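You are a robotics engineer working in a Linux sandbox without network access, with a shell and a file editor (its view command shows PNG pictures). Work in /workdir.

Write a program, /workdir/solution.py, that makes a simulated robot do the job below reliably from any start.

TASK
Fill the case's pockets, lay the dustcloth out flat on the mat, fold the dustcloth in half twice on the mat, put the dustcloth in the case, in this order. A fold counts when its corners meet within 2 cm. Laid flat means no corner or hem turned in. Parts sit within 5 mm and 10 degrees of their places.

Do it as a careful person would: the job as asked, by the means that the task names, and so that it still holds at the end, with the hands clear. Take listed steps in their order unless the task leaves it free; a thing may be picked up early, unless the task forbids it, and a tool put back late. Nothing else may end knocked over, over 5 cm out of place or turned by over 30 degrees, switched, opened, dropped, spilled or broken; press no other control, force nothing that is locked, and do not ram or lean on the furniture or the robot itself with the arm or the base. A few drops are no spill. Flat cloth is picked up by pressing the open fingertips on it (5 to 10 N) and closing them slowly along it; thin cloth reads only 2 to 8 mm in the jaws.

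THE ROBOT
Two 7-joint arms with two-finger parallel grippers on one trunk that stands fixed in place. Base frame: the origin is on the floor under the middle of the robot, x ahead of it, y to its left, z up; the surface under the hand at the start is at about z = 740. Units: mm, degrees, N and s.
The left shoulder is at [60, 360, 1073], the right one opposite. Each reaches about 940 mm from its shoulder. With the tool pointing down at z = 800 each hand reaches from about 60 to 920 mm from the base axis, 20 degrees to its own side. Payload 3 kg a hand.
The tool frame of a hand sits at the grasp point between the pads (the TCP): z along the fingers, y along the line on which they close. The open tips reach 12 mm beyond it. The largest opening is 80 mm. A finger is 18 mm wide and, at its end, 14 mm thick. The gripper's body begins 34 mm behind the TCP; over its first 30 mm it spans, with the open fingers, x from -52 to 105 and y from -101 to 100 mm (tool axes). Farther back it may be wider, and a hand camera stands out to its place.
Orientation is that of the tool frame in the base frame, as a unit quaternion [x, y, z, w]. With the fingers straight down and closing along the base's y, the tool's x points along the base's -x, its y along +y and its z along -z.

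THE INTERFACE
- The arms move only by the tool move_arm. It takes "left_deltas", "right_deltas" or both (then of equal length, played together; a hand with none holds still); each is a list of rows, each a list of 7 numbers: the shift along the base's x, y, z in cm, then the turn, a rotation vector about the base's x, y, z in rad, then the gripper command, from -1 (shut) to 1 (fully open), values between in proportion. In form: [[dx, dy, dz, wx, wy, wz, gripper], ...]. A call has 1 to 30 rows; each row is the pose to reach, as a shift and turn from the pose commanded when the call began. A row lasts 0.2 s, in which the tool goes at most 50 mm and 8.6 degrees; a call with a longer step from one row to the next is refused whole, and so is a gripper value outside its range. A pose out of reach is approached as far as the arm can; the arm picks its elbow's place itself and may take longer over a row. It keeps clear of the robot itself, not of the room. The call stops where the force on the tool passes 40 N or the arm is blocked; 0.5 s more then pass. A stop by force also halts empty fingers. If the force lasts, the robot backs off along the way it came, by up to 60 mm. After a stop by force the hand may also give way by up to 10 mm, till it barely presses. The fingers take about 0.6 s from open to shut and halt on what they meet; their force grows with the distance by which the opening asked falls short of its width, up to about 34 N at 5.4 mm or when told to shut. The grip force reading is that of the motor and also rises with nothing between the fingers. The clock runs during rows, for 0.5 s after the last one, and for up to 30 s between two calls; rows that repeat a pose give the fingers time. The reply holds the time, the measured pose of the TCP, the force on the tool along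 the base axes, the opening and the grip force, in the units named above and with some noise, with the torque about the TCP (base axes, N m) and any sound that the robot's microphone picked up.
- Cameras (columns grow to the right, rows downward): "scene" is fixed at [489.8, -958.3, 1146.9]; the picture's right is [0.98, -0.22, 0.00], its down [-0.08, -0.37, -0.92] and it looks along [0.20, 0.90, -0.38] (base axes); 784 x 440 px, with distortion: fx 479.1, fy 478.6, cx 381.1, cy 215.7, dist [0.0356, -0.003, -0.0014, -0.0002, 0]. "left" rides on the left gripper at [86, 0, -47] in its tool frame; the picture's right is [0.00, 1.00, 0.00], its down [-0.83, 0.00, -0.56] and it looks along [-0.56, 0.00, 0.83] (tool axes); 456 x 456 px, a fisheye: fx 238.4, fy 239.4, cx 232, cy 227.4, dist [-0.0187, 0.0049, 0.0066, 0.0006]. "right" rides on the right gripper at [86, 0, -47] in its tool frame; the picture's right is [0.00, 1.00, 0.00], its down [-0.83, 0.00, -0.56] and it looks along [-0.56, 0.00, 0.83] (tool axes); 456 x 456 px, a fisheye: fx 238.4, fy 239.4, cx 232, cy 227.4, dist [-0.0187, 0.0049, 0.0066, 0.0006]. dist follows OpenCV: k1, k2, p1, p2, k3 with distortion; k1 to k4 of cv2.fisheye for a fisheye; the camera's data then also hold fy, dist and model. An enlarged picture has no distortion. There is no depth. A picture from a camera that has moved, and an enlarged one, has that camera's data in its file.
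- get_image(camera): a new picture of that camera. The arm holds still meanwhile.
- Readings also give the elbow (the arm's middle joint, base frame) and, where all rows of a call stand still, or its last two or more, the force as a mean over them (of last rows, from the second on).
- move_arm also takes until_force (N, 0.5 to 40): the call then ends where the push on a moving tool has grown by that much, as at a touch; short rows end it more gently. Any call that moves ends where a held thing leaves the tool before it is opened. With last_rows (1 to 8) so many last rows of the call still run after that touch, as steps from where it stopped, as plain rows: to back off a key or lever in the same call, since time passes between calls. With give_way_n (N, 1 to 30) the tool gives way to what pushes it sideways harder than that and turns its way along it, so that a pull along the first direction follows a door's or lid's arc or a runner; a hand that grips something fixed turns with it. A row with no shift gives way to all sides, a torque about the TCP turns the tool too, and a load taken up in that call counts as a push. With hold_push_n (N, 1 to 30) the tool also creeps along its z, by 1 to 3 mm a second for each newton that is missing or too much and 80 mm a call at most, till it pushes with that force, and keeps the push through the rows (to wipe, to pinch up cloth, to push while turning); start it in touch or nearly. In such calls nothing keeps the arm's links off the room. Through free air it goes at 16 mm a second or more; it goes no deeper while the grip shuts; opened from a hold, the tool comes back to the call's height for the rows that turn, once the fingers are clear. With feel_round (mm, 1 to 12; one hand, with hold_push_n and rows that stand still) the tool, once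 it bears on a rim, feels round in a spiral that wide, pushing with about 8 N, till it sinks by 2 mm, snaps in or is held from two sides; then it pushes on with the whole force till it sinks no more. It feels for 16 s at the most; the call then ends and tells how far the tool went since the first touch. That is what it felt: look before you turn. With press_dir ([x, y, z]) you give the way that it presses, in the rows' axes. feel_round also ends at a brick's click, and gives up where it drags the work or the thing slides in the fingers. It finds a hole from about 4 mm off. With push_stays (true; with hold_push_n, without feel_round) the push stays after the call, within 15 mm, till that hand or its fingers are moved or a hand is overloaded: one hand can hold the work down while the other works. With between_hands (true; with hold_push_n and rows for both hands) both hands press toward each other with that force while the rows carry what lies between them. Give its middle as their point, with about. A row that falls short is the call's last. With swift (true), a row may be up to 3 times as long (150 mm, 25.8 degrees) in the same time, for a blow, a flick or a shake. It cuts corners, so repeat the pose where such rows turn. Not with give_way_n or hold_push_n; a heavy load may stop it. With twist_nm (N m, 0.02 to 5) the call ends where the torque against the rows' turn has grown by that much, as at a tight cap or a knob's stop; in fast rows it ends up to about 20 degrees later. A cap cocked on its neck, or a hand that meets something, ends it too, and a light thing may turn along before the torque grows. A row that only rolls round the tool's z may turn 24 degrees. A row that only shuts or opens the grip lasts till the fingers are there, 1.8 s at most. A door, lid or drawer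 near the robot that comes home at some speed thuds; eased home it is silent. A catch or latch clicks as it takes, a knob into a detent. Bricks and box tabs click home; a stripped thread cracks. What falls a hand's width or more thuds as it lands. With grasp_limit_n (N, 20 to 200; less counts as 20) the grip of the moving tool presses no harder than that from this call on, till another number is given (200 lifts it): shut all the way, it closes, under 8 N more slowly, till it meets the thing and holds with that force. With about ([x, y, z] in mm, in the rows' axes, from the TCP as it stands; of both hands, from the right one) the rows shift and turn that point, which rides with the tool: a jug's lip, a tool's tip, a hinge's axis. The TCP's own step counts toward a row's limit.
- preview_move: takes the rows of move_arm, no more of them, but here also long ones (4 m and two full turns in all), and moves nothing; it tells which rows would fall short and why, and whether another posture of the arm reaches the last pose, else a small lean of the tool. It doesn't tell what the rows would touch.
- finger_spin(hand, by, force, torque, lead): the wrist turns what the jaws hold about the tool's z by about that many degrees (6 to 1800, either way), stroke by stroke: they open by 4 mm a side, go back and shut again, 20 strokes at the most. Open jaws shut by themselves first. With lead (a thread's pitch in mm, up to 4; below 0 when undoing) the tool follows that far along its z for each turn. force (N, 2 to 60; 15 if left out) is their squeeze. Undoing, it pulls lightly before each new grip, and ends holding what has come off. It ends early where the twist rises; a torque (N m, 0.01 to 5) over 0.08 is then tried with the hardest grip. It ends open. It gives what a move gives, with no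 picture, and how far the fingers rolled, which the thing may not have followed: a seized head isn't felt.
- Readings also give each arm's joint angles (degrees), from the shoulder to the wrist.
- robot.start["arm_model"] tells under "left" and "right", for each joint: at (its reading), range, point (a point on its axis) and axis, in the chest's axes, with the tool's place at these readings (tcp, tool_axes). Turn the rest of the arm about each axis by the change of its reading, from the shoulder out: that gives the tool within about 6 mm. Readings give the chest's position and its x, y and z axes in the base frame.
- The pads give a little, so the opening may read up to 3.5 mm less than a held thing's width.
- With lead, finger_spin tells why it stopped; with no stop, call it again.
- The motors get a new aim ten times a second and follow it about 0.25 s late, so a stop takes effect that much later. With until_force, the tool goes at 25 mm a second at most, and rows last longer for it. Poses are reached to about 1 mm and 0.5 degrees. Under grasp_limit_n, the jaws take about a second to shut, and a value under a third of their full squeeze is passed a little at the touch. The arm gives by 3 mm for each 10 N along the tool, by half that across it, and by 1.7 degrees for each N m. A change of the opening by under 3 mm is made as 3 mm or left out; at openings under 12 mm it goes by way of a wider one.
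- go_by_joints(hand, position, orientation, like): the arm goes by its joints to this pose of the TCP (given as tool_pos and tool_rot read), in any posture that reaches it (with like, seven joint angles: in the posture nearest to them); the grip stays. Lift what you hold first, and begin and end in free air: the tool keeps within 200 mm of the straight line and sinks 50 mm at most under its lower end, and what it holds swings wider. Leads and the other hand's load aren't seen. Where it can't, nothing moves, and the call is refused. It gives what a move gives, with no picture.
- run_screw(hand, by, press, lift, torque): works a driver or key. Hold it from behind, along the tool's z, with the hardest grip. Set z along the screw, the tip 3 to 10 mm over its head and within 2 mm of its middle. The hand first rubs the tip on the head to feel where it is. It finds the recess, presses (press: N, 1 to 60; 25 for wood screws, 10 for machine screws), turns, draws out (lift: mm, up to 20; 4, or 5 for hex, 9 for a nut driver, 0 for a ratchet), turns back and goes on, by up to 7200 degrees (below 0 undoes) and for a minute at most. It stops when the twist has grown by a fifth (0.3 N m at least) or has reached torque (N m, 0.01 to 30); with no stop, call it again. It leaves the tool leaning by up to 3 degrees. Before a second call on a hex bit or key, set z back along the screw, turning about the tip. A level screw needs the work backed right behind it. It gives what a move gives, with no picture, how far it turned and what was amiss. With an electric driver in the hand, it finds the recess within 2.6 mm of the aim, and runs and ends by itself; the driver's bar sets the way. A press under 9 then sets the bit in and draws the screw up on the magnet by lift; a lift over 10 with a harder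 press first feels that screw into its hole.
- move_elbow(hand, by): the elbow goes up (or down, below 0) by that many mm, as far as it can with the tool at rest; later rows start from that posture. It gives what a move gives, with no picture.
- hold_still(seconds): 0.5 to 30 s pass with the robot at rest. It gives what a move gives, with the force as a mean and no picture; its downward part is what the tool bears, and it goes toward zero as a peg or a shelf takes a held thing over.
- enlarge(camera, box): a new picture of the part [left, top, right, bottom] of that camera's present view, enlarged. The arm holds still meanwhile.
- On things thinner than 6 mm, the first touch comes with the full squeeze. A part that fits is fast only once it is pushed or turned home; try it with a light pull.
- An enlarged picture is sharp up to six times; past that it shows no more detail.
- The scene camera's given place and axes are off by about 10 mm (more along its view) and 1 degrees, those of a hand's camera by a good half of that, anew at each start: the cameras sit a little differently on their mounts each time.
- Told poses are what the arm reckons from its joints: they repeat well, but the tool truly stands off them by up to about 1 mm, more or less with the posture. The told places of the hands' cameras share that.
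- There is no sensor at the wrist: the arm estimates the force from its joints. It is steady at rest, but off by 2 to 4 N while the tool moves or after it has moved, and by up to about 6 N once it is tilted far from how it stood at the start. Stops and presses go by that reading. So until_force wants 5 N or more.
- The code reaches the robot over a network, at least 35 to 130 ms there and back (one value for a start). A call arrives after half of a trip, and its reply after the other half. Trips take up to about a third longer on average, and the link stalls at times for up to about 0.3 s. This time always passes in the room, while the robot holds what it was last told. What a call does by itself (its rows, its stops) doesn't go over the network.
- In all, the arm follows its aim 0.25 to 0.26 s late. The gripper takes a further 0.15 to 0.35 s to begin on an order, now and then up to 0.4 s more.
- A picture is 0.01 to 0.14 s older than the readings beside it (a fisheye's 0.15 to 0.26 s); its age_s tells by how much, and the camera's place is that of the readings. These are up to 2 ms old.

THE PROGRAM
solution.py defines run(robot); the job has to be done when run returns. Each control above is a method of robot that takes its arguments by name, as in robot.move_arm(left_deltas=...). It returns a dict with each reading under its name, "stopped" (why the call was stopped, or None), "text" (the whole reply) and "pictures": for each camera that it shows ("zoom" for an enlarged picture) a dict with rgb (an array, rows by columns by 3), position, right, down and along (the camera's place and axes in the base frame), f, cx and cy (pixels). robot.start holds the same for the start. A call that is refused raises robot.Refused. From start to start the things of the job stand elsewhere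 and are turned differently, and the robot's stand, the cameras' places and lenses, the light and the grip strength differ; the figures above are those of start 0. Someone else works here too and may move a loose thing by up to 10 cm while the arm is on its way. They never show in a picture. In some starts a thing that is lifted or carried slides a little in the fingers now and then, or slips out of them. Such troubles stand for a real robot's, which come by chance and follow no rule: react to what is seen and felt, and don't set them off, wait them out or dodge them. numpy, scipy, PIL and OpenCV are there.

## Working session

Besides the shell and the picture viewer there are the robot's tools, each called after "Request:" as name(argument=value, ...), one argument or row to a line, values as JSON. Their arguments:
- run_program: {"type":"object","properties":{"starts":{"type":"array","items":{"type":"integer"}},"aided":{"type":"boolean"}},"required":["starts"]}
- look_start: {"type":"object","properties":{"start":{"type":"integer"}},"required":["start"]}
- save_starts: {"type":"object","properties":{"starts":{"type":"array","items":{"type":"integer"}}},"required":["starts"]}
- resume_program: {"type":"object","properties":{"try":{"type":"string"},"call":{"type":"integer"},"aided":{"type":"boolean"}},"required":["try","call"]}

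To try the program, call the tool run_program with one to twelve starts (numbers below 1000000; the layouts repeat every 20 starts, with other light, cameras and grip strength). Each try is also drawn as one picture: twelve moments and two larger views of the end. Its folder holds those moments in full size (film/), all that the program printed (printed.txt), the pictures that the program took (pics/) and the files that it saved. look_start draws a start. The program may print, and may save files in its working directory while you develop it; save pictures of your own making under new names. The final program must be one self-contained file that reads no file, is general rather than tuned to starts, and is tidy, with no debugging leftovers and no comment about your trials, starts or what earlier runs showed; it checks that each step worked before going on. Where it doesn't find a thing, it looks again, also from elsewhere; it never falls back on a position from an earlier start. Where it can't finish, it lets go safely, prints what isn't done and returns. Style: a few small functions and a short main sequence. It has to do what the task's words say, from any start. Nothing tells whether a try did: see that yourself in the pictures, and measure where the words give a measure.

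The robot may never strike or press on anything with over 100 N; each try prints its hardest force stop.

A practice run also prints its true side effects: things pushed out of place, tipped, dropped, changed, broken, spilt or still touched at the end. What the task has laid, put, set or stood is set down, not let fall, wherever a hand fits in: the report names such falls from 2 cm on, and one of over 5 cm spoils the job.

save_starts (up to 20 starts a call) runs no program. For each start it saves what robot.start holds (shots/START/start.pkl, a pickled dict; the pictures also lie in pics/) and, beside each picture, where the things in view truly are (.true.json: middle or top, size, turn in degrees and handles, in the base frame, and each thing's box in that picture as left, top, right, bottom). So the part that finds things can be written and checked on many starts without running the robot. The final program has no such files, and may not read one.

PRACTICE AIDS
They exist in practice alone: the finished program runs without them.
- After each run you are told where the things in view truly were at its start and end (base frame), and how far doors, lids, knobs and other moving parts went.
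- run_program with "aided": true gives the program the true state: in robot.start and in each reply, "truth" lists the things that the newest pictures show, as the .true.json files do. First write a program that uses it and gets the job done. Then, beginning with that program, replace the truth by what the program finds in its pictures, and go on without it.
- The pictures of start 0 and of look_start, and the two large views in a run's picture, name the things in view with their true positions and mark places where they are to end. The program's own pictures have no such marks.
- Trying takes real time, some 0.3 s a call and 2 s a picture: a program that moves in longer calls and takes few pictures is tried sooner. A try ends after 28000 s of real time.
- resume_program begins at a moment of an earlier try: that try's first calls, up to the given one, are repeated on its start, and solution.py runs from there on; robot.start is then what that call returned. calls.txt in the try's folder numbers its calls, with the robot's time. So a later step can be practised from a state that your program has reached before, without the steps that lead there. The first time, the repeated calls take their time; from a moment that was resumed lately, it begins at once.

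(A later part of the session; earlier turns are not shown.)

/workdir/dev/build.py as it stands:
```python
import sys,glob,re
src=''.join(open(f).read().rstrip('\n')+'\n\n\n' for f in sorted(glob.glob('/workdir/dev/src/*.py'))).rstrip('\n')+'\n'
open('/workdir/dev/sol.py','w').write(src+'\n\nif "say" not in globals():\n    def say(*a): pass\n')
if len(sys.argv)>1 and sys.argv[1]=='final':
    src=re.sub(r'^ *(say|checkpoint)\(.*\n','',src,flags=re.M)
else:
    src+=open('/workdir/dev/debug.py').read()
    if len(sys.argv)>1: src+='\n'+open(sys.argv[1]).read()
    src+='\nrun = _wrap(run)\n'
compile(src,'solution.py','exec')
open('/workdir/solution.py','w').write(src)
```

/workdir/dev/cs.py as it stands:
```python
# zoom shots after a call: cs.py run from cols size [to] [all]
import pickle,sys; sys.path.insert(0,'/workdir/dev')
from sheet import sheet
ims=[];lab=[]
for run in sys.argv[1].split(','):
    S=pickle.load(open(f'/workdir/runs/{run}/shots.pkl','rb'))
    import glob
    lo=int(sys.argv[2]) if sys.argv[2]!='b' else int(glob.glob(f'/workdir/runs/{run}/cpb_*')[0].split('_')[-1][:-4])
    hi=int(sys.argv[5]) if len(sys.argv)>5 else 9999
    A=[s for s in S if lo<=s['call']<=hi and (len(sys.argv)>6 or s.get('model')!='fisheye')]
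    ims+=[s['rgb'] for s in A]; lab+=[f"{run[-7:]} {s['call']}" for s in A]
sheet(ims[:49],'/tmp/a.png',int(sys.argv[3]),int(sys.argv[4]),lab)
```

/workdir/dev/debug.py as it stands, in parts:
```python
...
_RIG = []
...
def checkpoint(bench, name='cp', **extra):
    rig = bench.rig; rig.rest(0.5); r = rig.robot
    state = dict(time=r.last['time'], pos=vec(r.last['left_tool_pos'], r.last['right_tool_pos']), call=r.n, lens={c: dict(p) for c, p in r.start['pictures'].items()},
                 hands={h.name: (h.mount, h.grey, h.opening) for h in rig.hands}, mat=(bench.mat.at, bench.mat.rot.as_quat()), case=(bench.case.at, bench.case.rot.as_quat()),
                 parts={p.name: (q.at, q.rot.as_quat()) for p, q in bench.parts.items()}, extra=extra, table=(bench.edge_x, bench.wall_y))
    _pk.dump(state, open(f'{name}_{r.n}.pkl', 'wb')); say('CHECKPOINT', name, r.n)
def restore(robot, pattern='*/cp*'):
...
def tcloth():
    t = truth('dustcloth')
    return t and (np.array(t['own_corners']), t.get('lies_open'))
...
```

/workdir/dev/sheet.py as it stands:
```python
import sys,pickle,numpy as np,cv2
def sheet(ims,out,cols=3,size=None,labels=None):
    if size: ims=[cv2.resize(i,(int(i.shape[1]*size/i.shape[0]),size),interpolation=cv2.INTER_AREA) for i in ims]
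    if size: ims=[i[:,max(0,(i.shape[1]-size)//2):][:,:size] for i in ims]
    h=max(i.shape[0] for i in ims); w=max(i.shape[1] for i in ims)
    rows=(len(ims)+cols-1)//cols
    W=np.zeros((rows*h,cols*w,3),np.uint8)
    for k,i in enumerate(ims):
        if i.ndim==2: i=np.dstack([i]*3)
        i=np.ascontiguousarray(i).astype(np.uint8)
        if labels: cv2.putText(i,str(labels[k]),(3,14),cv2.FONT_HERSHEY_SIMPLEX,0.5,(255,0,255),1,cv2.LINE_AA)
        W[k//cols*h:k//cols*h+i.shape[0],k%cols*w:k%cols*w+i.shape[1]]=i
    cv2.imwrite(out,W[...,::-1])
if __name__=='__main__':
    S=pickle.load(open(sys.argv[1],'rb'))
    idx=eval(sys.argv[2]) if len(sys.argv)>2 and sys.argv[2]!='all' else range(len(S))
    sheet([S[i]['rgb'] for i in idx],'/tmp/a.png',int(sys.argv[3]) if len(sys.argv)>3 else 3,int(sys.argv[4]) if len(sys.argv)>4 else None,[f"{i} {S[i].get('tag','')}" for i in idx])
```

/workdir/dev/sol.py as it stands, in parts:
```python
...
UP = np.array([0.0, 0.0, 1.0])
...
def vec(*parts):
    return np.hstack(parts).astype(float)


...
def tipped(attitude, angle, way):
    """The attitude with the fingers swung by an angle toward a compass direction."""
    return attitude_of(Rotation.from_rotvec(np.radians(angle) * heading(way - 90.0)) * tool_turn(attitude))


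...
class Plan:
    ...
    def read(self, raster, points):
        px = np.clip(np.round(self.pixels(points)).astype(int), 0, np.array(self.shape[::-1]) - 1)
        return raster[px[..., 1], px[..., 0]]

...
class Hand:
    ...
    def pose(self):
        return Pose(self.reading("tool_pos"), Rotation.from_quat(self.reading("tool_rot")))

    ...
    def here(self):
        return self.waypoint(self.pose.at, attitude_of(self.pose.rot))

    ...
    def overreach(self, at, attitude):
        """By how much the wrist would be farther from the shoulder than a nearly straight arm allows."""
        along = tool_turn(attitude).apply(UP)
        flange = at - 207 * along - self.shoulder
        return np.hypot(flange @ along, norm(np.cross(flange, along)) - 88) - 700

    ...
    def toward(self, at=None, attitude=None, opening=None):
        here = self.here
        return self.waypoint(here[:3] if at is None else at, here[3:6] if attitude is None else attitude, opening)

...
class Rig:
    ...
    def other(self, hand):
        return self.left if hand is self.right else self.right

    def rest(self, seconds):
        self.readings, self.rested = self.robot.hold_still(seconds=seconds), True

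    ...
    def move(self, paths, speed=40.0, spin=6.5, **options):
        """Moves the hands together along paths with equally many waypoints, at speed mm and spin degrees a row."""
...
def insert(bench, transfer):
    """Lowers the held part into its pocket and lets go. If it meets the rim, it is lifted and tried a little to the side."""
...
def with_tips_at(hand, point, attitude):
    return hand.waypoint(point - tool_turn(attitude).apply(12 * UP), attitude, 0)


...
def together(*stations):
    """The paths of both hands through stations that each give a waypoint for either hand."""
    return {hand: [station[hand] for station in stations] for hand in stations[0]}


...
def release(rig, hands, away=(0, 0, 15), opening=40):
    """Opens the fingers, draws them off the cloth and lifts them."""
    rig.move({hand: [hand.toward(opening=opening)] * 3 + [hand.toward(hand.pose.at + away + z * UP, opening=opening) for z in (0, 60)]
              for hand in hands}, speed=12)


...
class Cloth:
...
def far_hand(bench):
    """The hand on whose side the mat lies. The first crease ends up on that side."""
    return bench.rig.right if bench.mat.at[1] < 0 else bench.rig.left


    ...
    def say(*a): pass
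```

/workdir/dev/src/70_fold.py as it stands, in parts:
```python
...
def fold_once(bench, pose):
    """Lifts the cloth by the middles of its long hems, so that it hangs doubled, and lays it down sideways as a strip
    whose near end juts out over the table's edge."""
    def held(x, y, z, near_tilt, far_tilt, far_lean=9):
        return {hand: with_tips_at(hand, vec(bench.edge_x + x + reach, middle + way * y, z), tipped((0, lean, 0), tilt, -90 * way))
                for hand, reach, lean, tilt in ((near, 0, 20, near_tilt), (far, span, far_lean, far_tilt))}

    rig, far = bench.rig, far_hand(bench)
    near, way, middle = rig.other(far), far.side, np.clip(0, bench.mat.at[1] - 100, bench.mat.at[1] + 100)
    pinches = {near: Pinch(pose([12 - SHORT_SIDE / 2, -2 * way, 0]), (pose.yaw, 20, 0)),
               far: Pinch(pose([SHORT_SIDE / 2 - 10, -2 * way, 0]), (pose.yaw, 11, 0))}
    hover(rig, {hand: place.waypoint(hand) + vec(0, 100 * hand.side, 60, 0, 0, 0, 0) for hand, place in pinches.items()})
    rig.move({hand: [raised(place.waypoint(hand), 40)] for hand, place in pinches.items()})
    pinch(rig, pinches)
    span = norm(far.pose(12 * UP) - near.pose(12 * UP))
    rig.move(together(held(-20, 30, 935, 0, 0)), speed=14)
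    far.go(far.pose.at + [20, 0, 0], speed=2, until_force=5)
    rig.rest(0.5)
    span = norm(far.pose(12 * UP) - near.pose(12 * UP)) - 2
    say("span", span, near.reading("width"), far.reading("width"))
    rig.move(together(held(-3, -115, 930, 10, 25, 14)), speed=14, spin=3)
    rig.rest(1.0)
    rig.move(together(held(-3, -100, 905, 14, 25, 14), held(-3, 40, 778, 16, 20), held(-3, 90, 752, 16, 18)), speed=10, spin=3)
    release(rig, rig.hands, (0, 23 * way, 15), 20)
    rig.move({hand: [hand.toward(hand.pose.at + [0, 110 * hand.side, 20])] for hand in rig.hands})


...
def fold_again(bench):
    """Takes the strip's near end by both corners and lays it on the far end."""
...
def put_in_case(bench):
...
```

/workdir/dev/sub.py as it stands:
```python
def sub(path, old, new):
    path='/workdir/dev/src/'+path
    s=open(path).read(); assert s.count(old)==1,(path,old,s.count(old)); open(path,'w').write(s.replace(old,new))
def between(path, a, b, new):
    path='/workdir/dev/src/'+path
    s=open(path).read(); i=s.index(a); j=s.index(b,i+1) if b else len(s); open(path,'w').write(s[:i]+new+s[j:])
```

View /tmp/a.png

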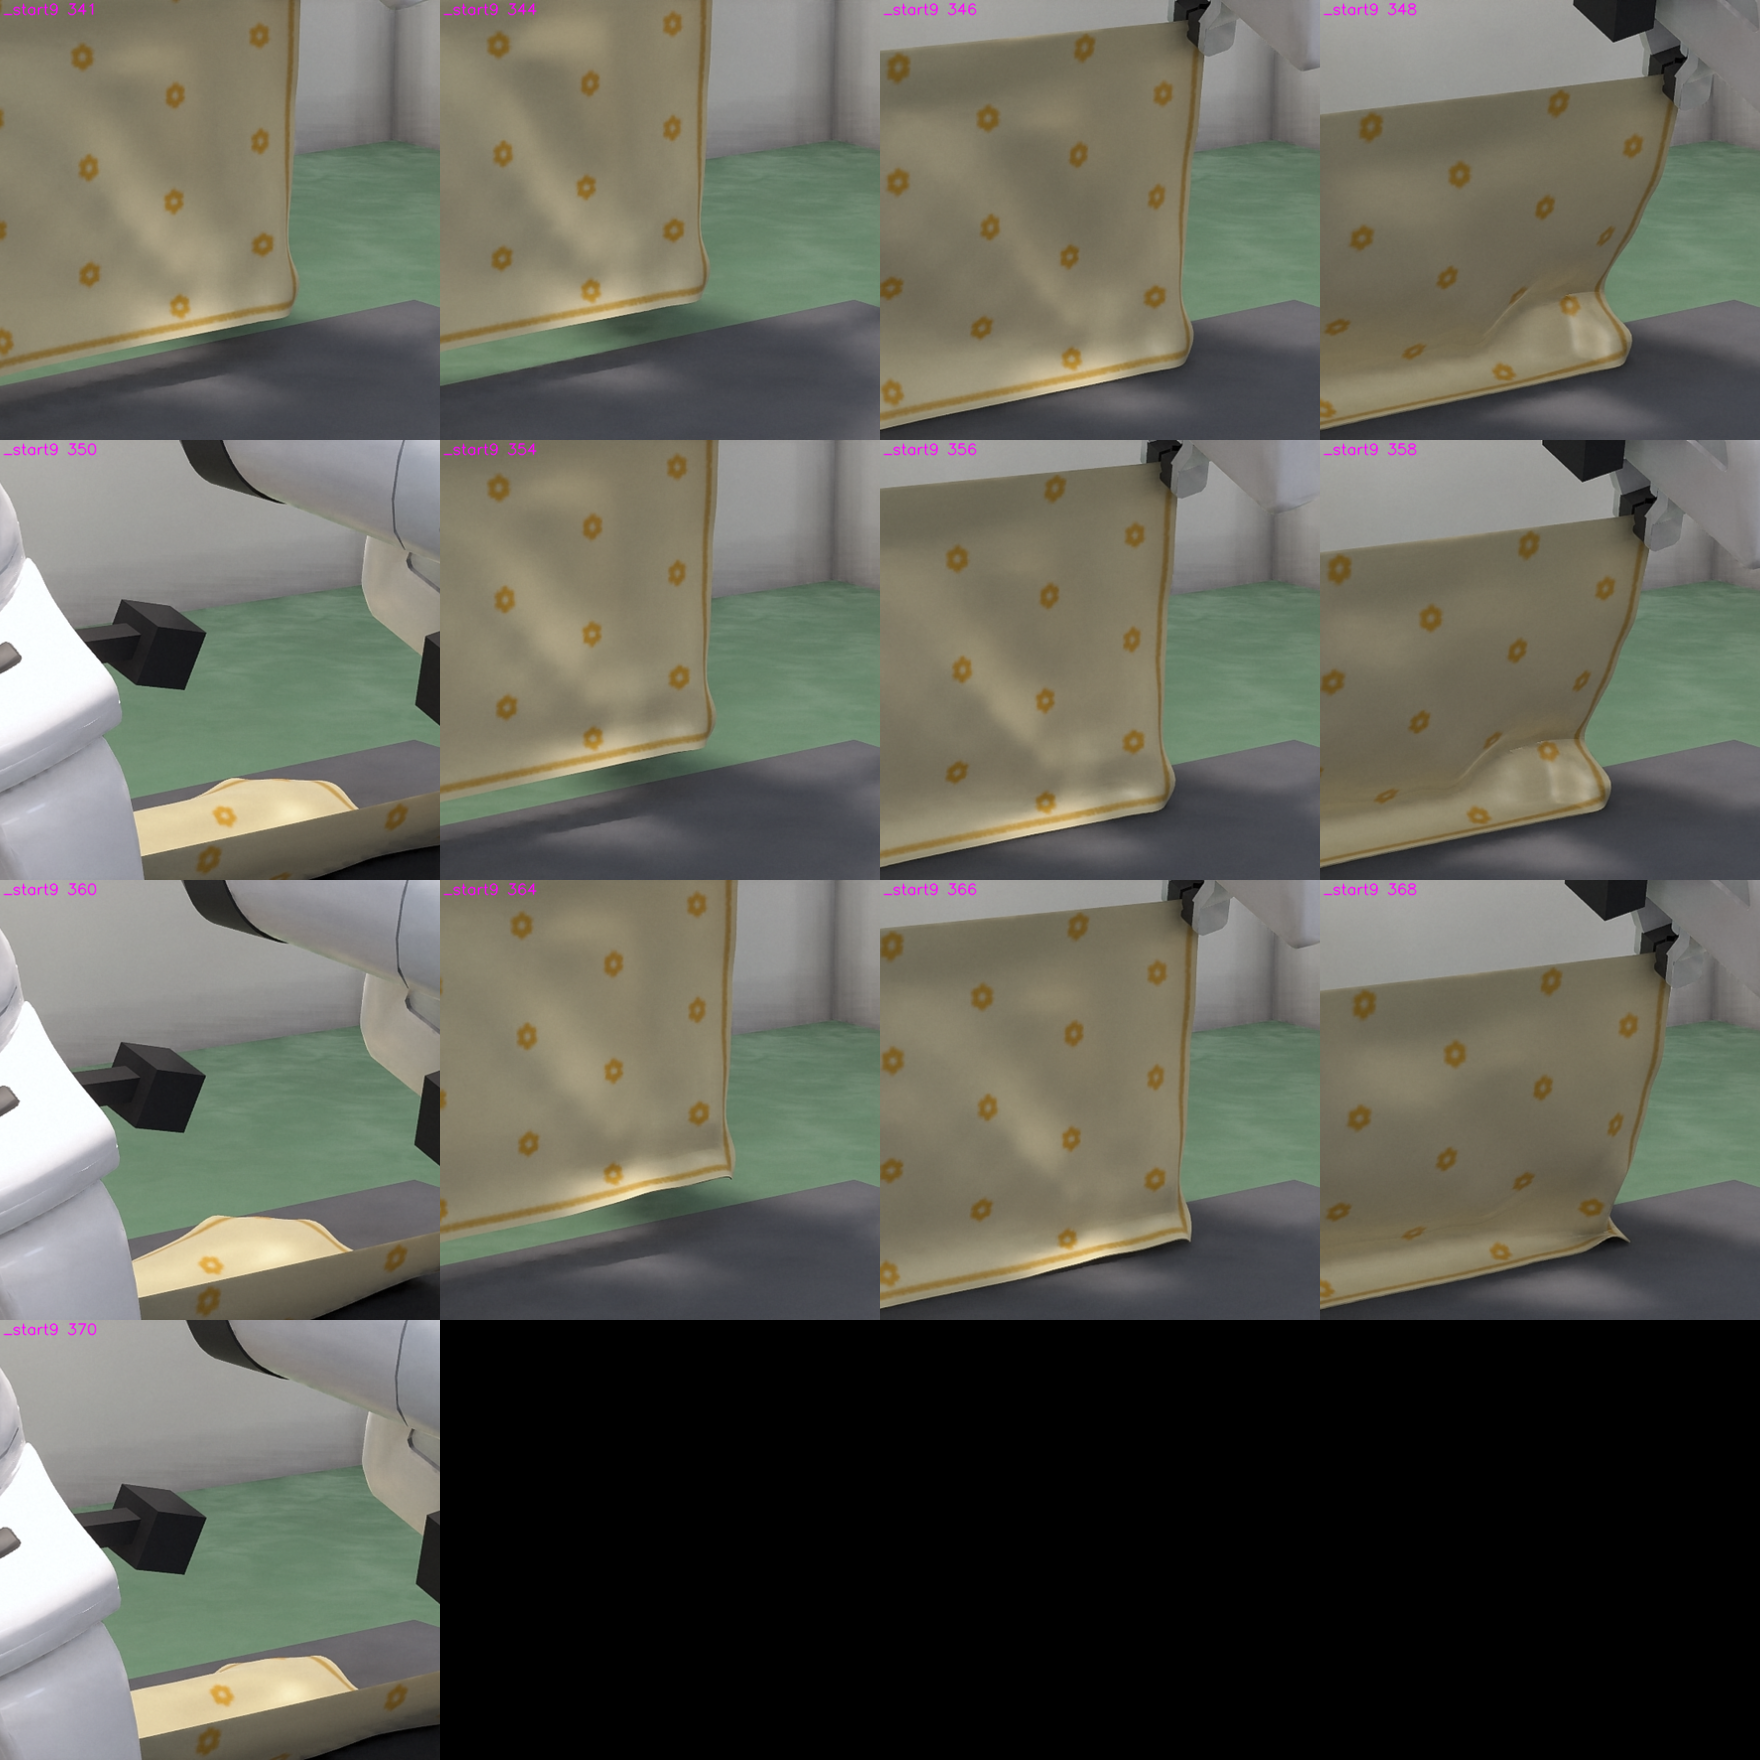

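```bash
cd /workdir; cat > dev/x7.py <<'E'
MAX_REAL=500
def variant():
    n=int(open('/workdir/dev/counter').read()); open('/workdir/dev/counter','w').write(str(n+1)); return n
def T(label):
    _RIG[0].robot.tag=label
    _RIG[0].robot.enlarge(camera='scene', box=[265,175,335,245]); t=tcloth()
    say('T',label, t and t[0].astype(int).tolist())
V=[[('in',12,12,-3),('out',-16,-10,-10)], [('out',-14,-14,-12),('base',-3,-3,-3)]]
def run(robot):
    bench=restore(robot,'123_start9/cpflat*'); rig=bench.rig
    for h in rig.hands: h.opening=0
    def held(x, y, z, near_tilt, far_tilt, far_lean=9):
        return {hand: with_tips_at(hand, vec(bench.edge_x + x + reach, middle + way * y, z), tipped((0, lean, 0), tilt, -90 * way))
                for hand, reach, lean, tilt in ((near, 0, 20, near_tilt), (far, span, far_lean, far_tilt))}
    far=far_hand(bench); near, way, middle = rig.other(far), far.side, 0
    span=277.4
    for name,x0,x1,x2 in V[variant()]:
        rig.move(together(held(x0, -115, 930, 10, 25, 14)), speed=14, spin=3); rig.rest(1.0); T(name+' hang')
        rig.move(together(held(x0, -100, 905, 14, 25, 14), held(x0, -55, 865, 14, 24, 13)), speed=10, spin=3); T(name+' on')
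        rig.move(together(held(x1, 40, 778, 16, 20)), speed=10, spin=3); T(name+' down')
        rig.move(together(held(x2, 90, 752, 16, 18)), speed=10, spin=3); T(name+' end')
        rig.move(together(held(-3, -20, 860, 16, 20), held(-3, -100, 920, 10, 25, 14)), speed=14, spin=3)
E
echo 0 > dev/counter; python3 dev/build.py dev/x7.py
```

```text
(no output)
```

Request:
resume_program(
  try="123_start9",
  call=359,
  aided=true,
)

```text
start 9: the program ran to its end; ended at 784 s after 20 calls; force stops 0; side effects: dust cloth is still touched; picture: runs/125_start9/film.png
truly, at the start (base frame, mm): grease pot middle [786.0, 94.0, 763.0], turned 130.0 degrees; thread lock bottle middle [836.0, -185.0, 782.0], turned 131.0 degrees; tape roll middle [642.0, -82.0, 754.0], turned -50.0 degrees; wax stick middle [786.0, -198.0, 773.0], turned 131.0 degrees; bit box middle [800.0, -112.0, 756.0], turned 164.0 degrees; short screwdriver middle [732.0, -17.0, 756.0], turned -175.0 degrees; dustcloth middle [735.0, 329.0, 763.0], its own corners [[655.0, 368.0, 741.0], [694.0, 259.0, 741.0], [723.0, 238.0, 741.0], [792.0, 415.0, 750.0]], 21% lying open; mat top [745.0, -50.0, 742.0], turned -90.0 degrees; case top [676.0, -410.0, 744.0], turned -90.0 degrees
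truly, at the end (base frame, mm): grease pot middle [889.0, -326.0, 793.0], turned 87.0 degrees; thread lock bottle middle [894.0, -398.0, 812.0], turned 139.0 degrees; tape roll middle [814.0, -332.0, 784.0], turned -75.0 degrees; wax stick middle [813.0, -405.0, 803.0], turned 105.0 degrees; bit box middle [813.0, -483.0, 786.0], turned 89.0 degrees; short screwdriver middle [891.0, -481.0, 794.0], turned 142.0 degrees; dustcloth middle [657.0, 103.0, 840.0], its own corners [[804.0, 102.0, 757.0], [798.0, 100.0, 758.0], [513.0, 107.0, 757.0], [511.0, 102.0, 754.0]], 6% lying open; mat top [745.0, -50.0, 742.0], turned -90.0 degrees; case top [676.0, -410.0, 744.0], turned -90.0 degrees; leaflet middle [1064.0, -46.0, 873.0], turned -95.0 degrees
```

Request:
resume_program(
  try="123_start9",
  call=359,
  aided=true,
)

```text
start 9: the program ran to its end; ended at 784 s after 20 calls; force stops 0; side effects: dust cloth is still touched; picture: runs/126_start9/film.png
truly, at the start (base frame, mm): grease pot middle [786.0, 94.0, 763.0], turned 130.0 degrees; thread lock bottle middle [836.0, -185.0, 782.0], turned 131.0 degrees; tape roll middle [642.0, -82.0, 754.0], turned -50.0 degrees; wax stick middle [786.0, -198.0, 773.0], turned 131.0 degrees; bit box middle [800.0, -112.0, 756.0], turned 164.0 degrees; short screwdriver middle [732.0, -17.0, 756.0], turned -175.0 degrees; dustcloth middle [735.0, 329.0, 763.0], its own corners [[655.0, 368.0, 741.0], [694.0, 259.0, 741.0], [723.0, 238.0, 741.0], [792.0, 415.0, 750.0]], 21% lying open; mat top [745.0, -50.0, 742.0], turned -90.0 degrees; case top [676.0, -410.0, 744.0], turned -90.0 degrees
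truly, at the end (base frame, mm): grease pot middle [889.0, -326.0, 793.0], turned 87.0 degrees; thread lock bottle middle [894.0, -398.0, 812.0], turned 139.0 degrees; tape roll middle [814.0, -332.0, 784.0], turned -75.0 degrees; wax stick middle [813.0, -405.0, 803.0], turned 105.0 degrees; bit box middle [813.0, -483.0, 786.0], turned 89.0 degrees; short screwdriver middle [891.0, -481.0, 794.0], turned 142.0 degrees; dustcloth middle [656.0, 102.0, 839.0], its own corners [[803.0, 102.0, 755.0], [797.0, 101.0, 757.0], [508.0, 111.0, 759.0], [509.0, 91.0, 756.0]], 7% lying open; mat top [745.0, -50.0, 742.0], turned -90.0 degrees; case top [676.0, -410.0, 744.0], turned -90.0 degrees; leaflet middle [1064.0, -46.0, 873.0], turned -95.0 degrees
```

```bash
cd /workdir; cut -c1-200 runs/12[56]_start9/log.txt; python3 dev/cs.py 125_start9,126_start9 0 4 400 9999 all
```

```text
restored /workdir/runs/123_start9/cpflat_340.pkl 414.28142304694734
[343 t755.4] T in hang [[817, 116, 764], [810, 113, 767], [526, 112, 767], [525, 108, 765]]
[345 t758.1] T in on [[819, 106, 743], [815, 119, 743], [529, 113, 740], [528, 106, 741]]
[347 t761.5] T in down [[814, 109, 749], [815, 111, 749], [529, 109, 741], [528, 108, 740]]
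[349 t763.4] T in end [[804, 72, 751], [801, 73, 751], [509, 69, 735], [513, 70, 728]]
[353 t770.6] T out hang [[791, 121, 766], [786, 119, 767], [500, 120, 767], [499, 116, 764]]
[355 t773.4] T out on [[791, 98, 751], [785, 105, 742], [501, 110, 730], [502, 97, 726]]
[357 t776.7] T out down [[792, 98, 751], [785, 105, 743], [511, 102, 716], [516, 93, 713]]
[359 t778.6] T out end [[795, 72, 750], [794, 74, 750], [508, 70, 722], [514, 69, 715]]
real 60 cpu 1
restored /workdir/runs/123_start9/cpflat_340.pkl 414.28142304694734
[343 t755.2] T out hang [[792, 119, 765], [785, 114, 767], [504, 114, 767], [501, 110, 765]]
[345 t757.9] T out on [[792, 105, 743], [789, 119, 743], [507, 123, 725], [507, 104, 726]]
[347 t761.3] T out down [[788, 107, 748], [790, 108, 749], [507, 108, 722], [523, 89, 714]]
[349 t763.3] T out end [[794, 71, 751], [792, 73, 751], [507, 67, 720], [515, 69, 714]]
[353 t771.4] T base hang [[802, 123, 767], [798, 122, 767], [509, 128, 768], [510, 108, 765]]
[355 t774.4] T base on [[805, 106, 743], [799, 118, 743], [513, 125, 734], [511, 103, 735]]
[357 t777.8] T base down [[800, 108, 752], [801, 111, 753], [511, 109, 739], [516, 109, 730]]
[359 t779.7] T base end [[803, 71, 749], [801, 73, 749], [509, 69, 733], [513, 71, 727]]
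real 64 cpu 1
```

View /tmp/a.png

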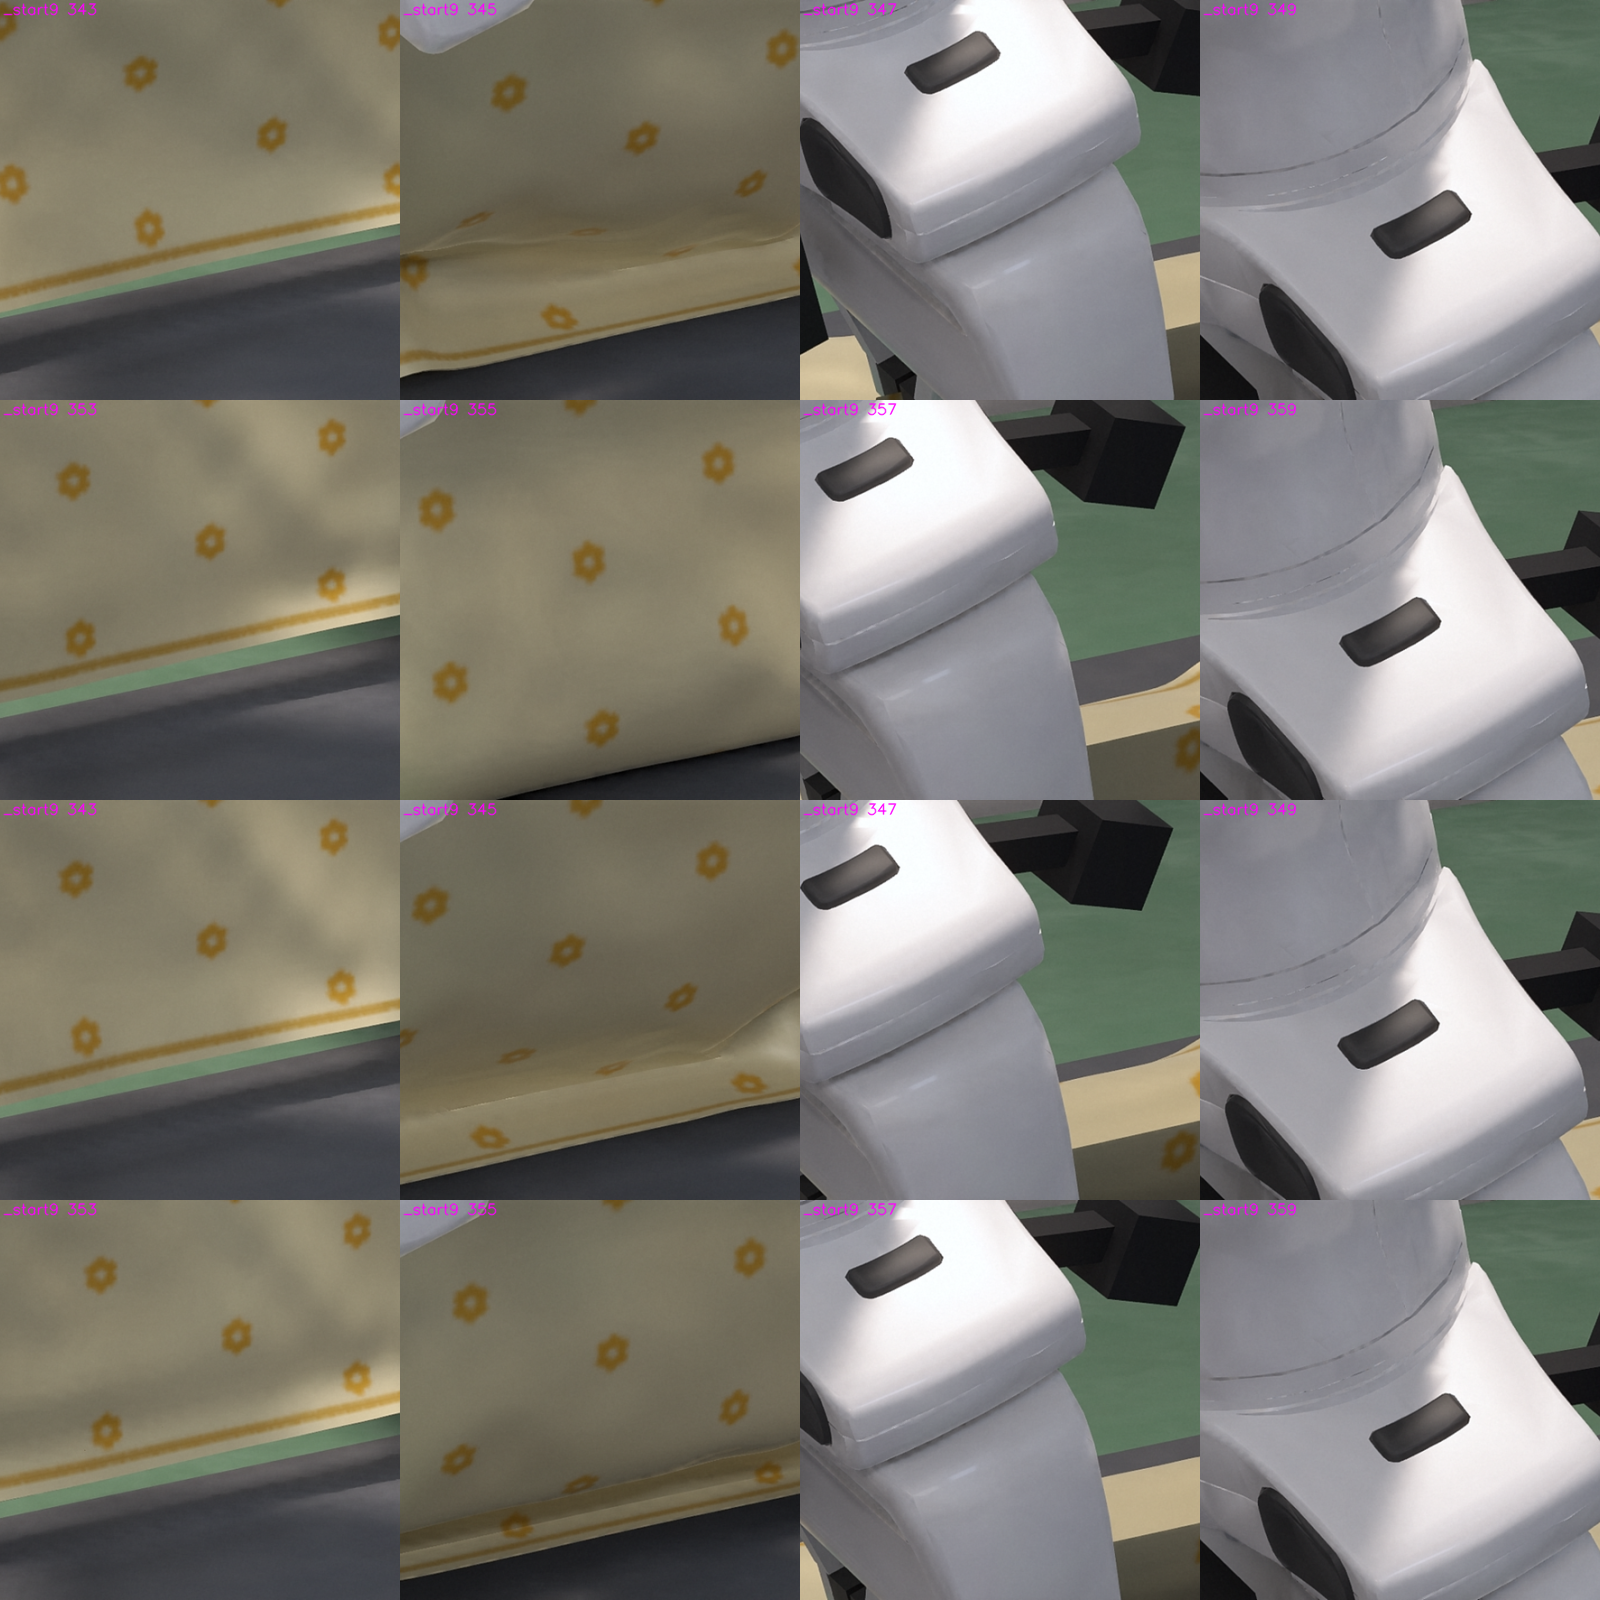

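```bash
cd /workdir; cat > dev/x7.py <<'E'
MAX_REAL=500
def variant():
    n=int(open('/workdir/dev/counter').read()); open('/workdir/dev/counter','w').write(str(n+1)); return n
def T(label):
    _RIG[0].robot.tag=label
    _RIG[0].robot.enlarge(camera='scene', box=[215,120,385,250]); t=tcloth()
    say('T',label, t and t[0].astype(int).tolist())
V=[[(-125,920,-65,893,-10,850),(-125,925,-60,885,-10,845),(-125,920,-55,897,0,850)]]
def run(robot):
    bench=restore(robot,'123_start9/cpflat*'); rig=bench.rig
    for h in rig.hands: h.opening=0
    def held(x, y, z, near_tilt, far_tilt, far_lean=9):
        return {hand: with_tips_at(hand, vec(bench.edge_x + x + reach, middle + way * y, z), tipped((0, lean, 0), tilt, -90 * way))
                for hand, reach, lean, tilt in ((near, 0, 20, near_tilt), (far, span, far_lean, far_tilt))}
    far=far_hand(bench); near, way, middle = rig.other(far), far.side, 0
    span=277.4
    for v in V[variant()]:
        rig.move(together(held(13, v[0], v[1], 10, 25, 14)), speed=14, spin=3); rig.rest(1.0); T(f'{v} hang'); say(far.overreach(far.here[:3],far.here[3:6]), far.pose(12*UP), near.pose(12*UP))
        rig.move(together(held(13, v[2], v[3], 14, 25, 14), held(13, v[4], v[5], 14, 24, 13)), speed=10, spin=3); T('on')
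        rig.move(together(held(13, 40, 785, 16, 20)), speed=10, spin=3); T('down')
        rig.move(together(held(-3, 90, 752, 16, 18)), speed=10, spin=3); T('end')
        rig.move(together(held(-3, -20, 860, 16, 20), held(-3, -100, 920, 10, 25, 14)), speed=14, spin=3)
E
echo 0 > dev/counter; python3 dev/build.py dev/x7.py
```

```text
(no output)
```

Request:
resume_program(
  try="123_start9",
  call=359,
  aided=true,
)

```text
start 9: the program ran to its end; ended at 802 s after 30 calls; force stops 0; side effects: dust cloth is still touched; picture: runs/127_start9/film.png
truly, at the start (base frame, mm): grease pot middle [786.0, 94.0, 763.0], turned 130.0 degrees; thread lock bottle middle [836.0, -185.0, 782.0], turned 131.0 degrees; tape roll middle [642.0, -82.0, 754.0], turned -50.0 degrees; wax stick middle [786.0, -198.0, 773.0], turned 131.0 degrees; bit box middle [800.0, -112.0, 756.0], turned 164.0 degrees; short screwdriver middle [732.0, -17.0, 756.0], turned -175.0 degrees; dustcloth middle [735.0, 329.0, 763.0], its own corners [[655.0, 368.0, 741.0], [694.0, 259.0, 741.0], [723.0, 238.0, 741.0], [792.0, 415.0, 750.0]], 21% lying open; mat top [745.0, -50.0, 742.0], turned -90.0 degrees; case top [676.0, -410.0, 744.0], turned -90.0 degrees
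truly, at the end (base frame, mm): grease pot middle [889.0, -326.0, 793.0], turned 87.0 degrees; thread lock bottle middle [894.0, -398.0, 812.0], turned 139.0 degrees; tape roll middle [814.0, -332.0, 784.0], turned -75.0 degrees; wax stick middle [813.0, -405.0, 803.0], turned 105.0 degrees; bit box middle [813.0, -483.0, 786.0], turned 89.0 degrees; short screwdriver middle [891.0, -481.0, 794.0], turned 142.0 degrees; dustcloth middle [657.0, 103.0, 840.0], its own corners [[807.0, 102.0, 754.0], [796.0, 101.0, 759.0], [515.0, 102.0, 757.0], [515.0, 96.0, 755.0]], 7% lying open; mat top [745.0, -50.0, 742.0], turned -90.0 degrees; case top [676.0, -410.0, 744.0], turned -90.0 degrees; leaflet middle [1064.0, -46.0, 873.0], turned -95.0 degrees
```

```bash
cd /workdir; cut -c1-200 runs/127_start9/log.txt; python3 dev/cs.py 127_start9 0 4 440 9999 all
```

```text
restored /workdir/runs/123_start9/cpflat_340.pkl 414.28142304694734
[343 t755.5] T (-125, 920, -65, 893, -10, 850) hang [[816, 122, 754], [809, 120, 757], [525, 122, 757], [524, 117, 755]]
[343 t755.5] 19.4 [810.7 119.1 919.2] [542.1 124.9 919.8]
[345 t759.1] T on [[820, 98, 746], [818, 104, 745], [526, 102, 743], [523, 90, 740]]
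[347 t761.7] T down [[820, 98, 746], [818, 103, 745], [527, 101, 742], [523, 90, 740]]
[349 t763.9] T end [[807, 72, 747], [802, 74, 746], [509, 69, 738], [514, 70, 731]]
[353 t771.8] T (-125, 925, -60, 885, -10, 845) hang [[817, 121, 760], [808, 118, 764], [525, 134, 763], [524, 125, 761]]
[353 t771.8] 18.7 [810.4 118.8 925. ] [542.6 124.9 925.9]
[355 t775.5] T on [[820, 98, 746], [819, 103, 745], [527, 103, 741], [524, 87, 740]]
[357 t777.8] T down [[820, 98, 745], [819, 102, 744], [528, 103, 741], [524, 87, 740]]
[359 t780.0] T end [[807, 72, 745], [802, 73, 745], [510, 71, 736], [516, 70, 731]]
[363 t788.2] T (-125, 920, -55, 897, 0, 850) hang [[818, 121, 754], [809, 122, 759], [525, 133, 757], [525, 125, 756]]
[363 t788.2] 18.3 [810.3 118.4 919.3] [542.1 124.3 920.4]
[365 t793.0] T on [[823, 86, 747], [811, 87, 742], [526, 95, 741], [527, 83, 741]]
[367 t795.4] T down [[823, 86, 748], [811, 87, 742], [527, 95, 741], [527, 83, 741]]
[369 t797.6] T end [[809, 70, 746], [801, 73, 744], [510, 69, 733], [519, 71, 730]]
real 102 cpu 1
```

View /tmp/a.png

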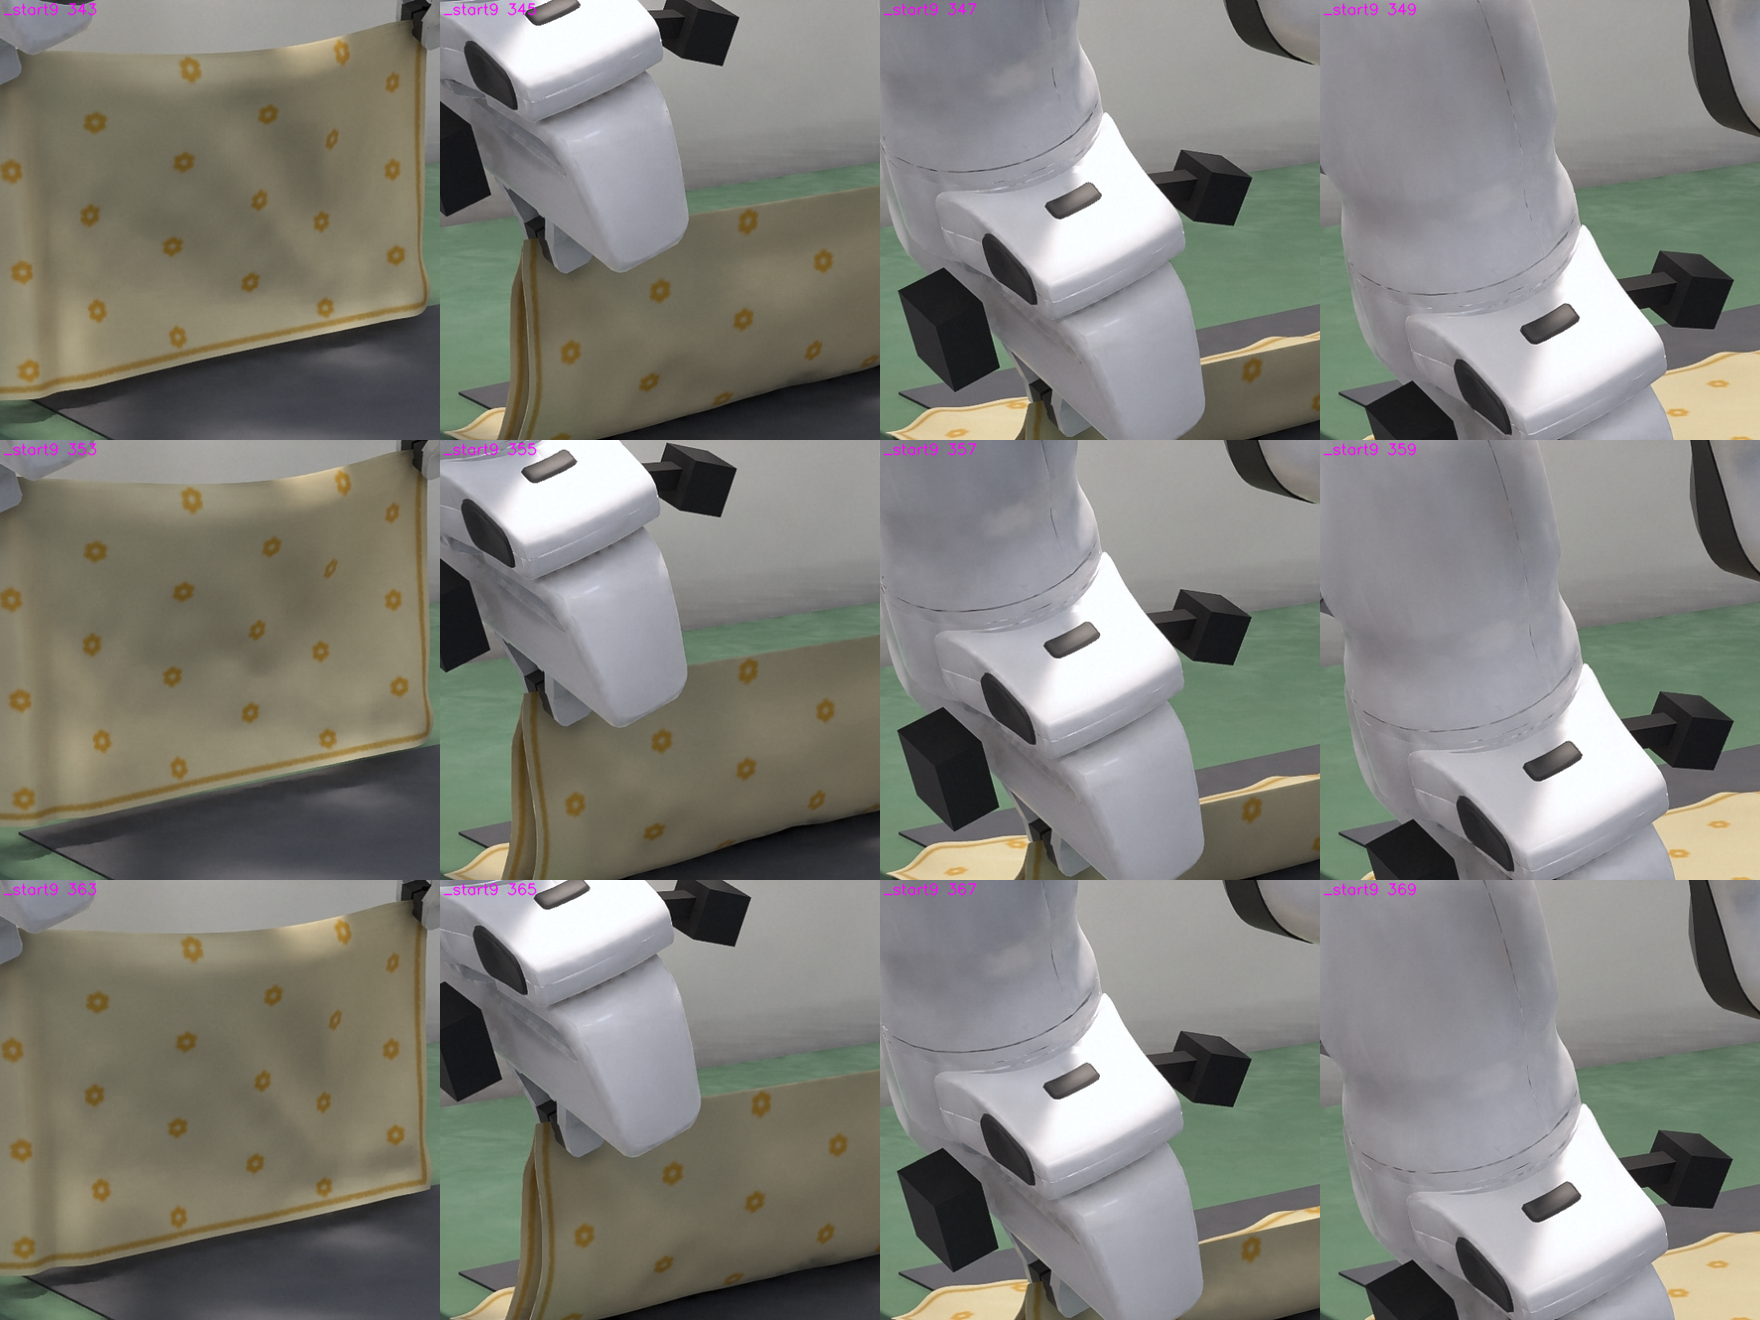

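```bash
cd /workdir; cat > /tmp/e6.py <<'E'
import sys; sys.path.insert(0,'/workdir/dev')
from sub import *
between('70_fold.py','''    rig.move(together(held(-3, -115, 930''','''    release(rig, rig.hands, (0, 23''','''    rig.move(together(held(12, -102, 922, 10, 25, 14)), speed=14, spin=3)
    rig.rest(1.0)
    rig.move(together(held(12, -45, 890, 14, 25, 14), held(12, 5, 848, 14, 24, 13), held(12, 55, 783, 16, 20),
                      held(-3, 100, 752, 16, 18)), speed=10, spin=3)
''')
sub('70_fold.py','''    whose near end juts out over the table's edge."""''','''    whose near end juts out over the table's edge. It lands wholly on the table, where no corner can curl under."""''')
E
python3 /tmp/e6.py
cat > dev/x7.py <<'E'
MAX_REAL=500
def run(robot):
    bench=restore(robot,'123_start9/cpflat*'); rig=bench.rig
    for h in rig.hands: h.opening=0
    def held(x, y, z, near_tilt, far_tilt, far_lean=9):
        return {hand: with_tips_at(hand, vec(bench.edge_x + x + reach, middle + way * y, z), tipped((0, lean, 0), tilt, -90 * way))
                for hand, reach, lean, tilt in ((near, 0, 20, near_tilt), (far, span, far_lean, far_tilt))}
    far=far_hand(bench); near, way, middle = rig.other(far), far.side, 0
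    span=277.4
    rig.move(together(held(12, -102, 922, 10, 25, 14)), speed=14, spin=3)
    rig.rest(1.0); say(far.overreach(far.here[:3],far.here[3:6]), far.pose(12*UP), near.pose(12*UP))
    rig.move(together(held(12, -45, 890, 14, 25, 14), held(12, 5, 848, 14, 24, 13), held(12, 55, 783, 16, 20),
                      held(-3, 100, 752, 16, 18)), speed=10, spin=3)
    release(rig, rig.hands, (0, 23 * way, 15), 20)
    rig.move({hand: [hand.toward(hand.pose.at + [0, 110 * hand.side, 20])] for hand in rig.hands})
    fold_again(bench)
    checkpoint(bench,'cppacket')
    put_in_case(bench)
E
python3 dev/build.py dev/x7.py
```

```text
(no output)
```

Request:
resume_program(
  try="123_start9",
  call=359,
  aided=true,
)

```text
start 9: the program crashed; ended at 860 s after 42 calls; force stops 0; side effects: none; picture: runs/128_start9/film.png
truly, at the start (base frame, mm): grease pot middle [786.0, 94.0, 763.0], turned 130.0 degrees; thread lock bottle middle [836.0, -185.0, 782.0], turned 131.0 degrees; tape roll middle [642.0, -82.0, 754.0], turned -50.0 degrees; wax stick middle [786.0, -198.0, 773.0], turned 131.0 degrees; bit box middle [800.0, -112.0, 756.0], turned 164.0 degrees; short screwdriver middle [732.0, -17.0, 756.0], turned -175.0 degrees; dustcloth middle [735.0, 329.0, 763.0], its own corners [[655.0, 368.0, 741.0], [694.0, 259.0, 741.0], [723.0, 238.0, 741.0], [792.0, 415.0, 750.0]], 21% lying open; mat top [745.0, -50.0, 742.0], turned -90.0 degrees; case top [676.0, -410.0, 744.0], turned -90.0 degrees
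truly, at the end (base frame, mm): grease pot middle [889.0, -326.0, 793.0], turned 87.0 degrees; thread lock bottle middle [894.0, -398.0, 812.0], turned 139.0 degrees; tape roll middle [814.0, -332.0, 784.0], turned -75.0 degrees; wax stick middle [813.0, -405.0, 803.0], turned 105.0 degrees; bit box middle [813.0, -483.0, 786.0], turned 89.0 degrees; short screwdriver middle [891.0, -481.0, 794.0], turned 142.0 degrees; dustcloth middle [671.0, -416.0, 754.0], its own corners [[616.0, -342.0, 745.0], [616.0, -327.0, 745.0], [610.0, -328.0, 747.0], [613.0, -365.0, 752.0]], 22% lying open; mat top [745.0, -50.0, 742.0], turned -90.0 degrees; case top [676.0, -410.0, 744.0], turned -90.0 degrees; blue kit case middle [750.0, -410.0, 763.0], turned -90.0 degrees
Traceback (most recent call last):
  File "solution.py", line 1847, in run
    try: fn(rec)
         ~~^^^^^
  File "solution.py", line 1899, in run
    put_in_case(bench)
    ~~~~~~~~~~~^^^^^^^
  File "solution.py", line 1752, in put_in_case
    see_packet(bench, bench.case(BAY_MIDDLE), bench.case.yaw + 90)
    ~~~~~~~~~~^^^^^^^^^^^^^^^^^^^^^^^^^^^^^^^^^^^^^^^^^^^^^^^^^^^^
  File "solution.py", line 1710, in see_packet
    raise Mishap("the corners of the folded cloth do not meet")
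<run_path>.Mishap: the corners of the folded cloth do not meet
```

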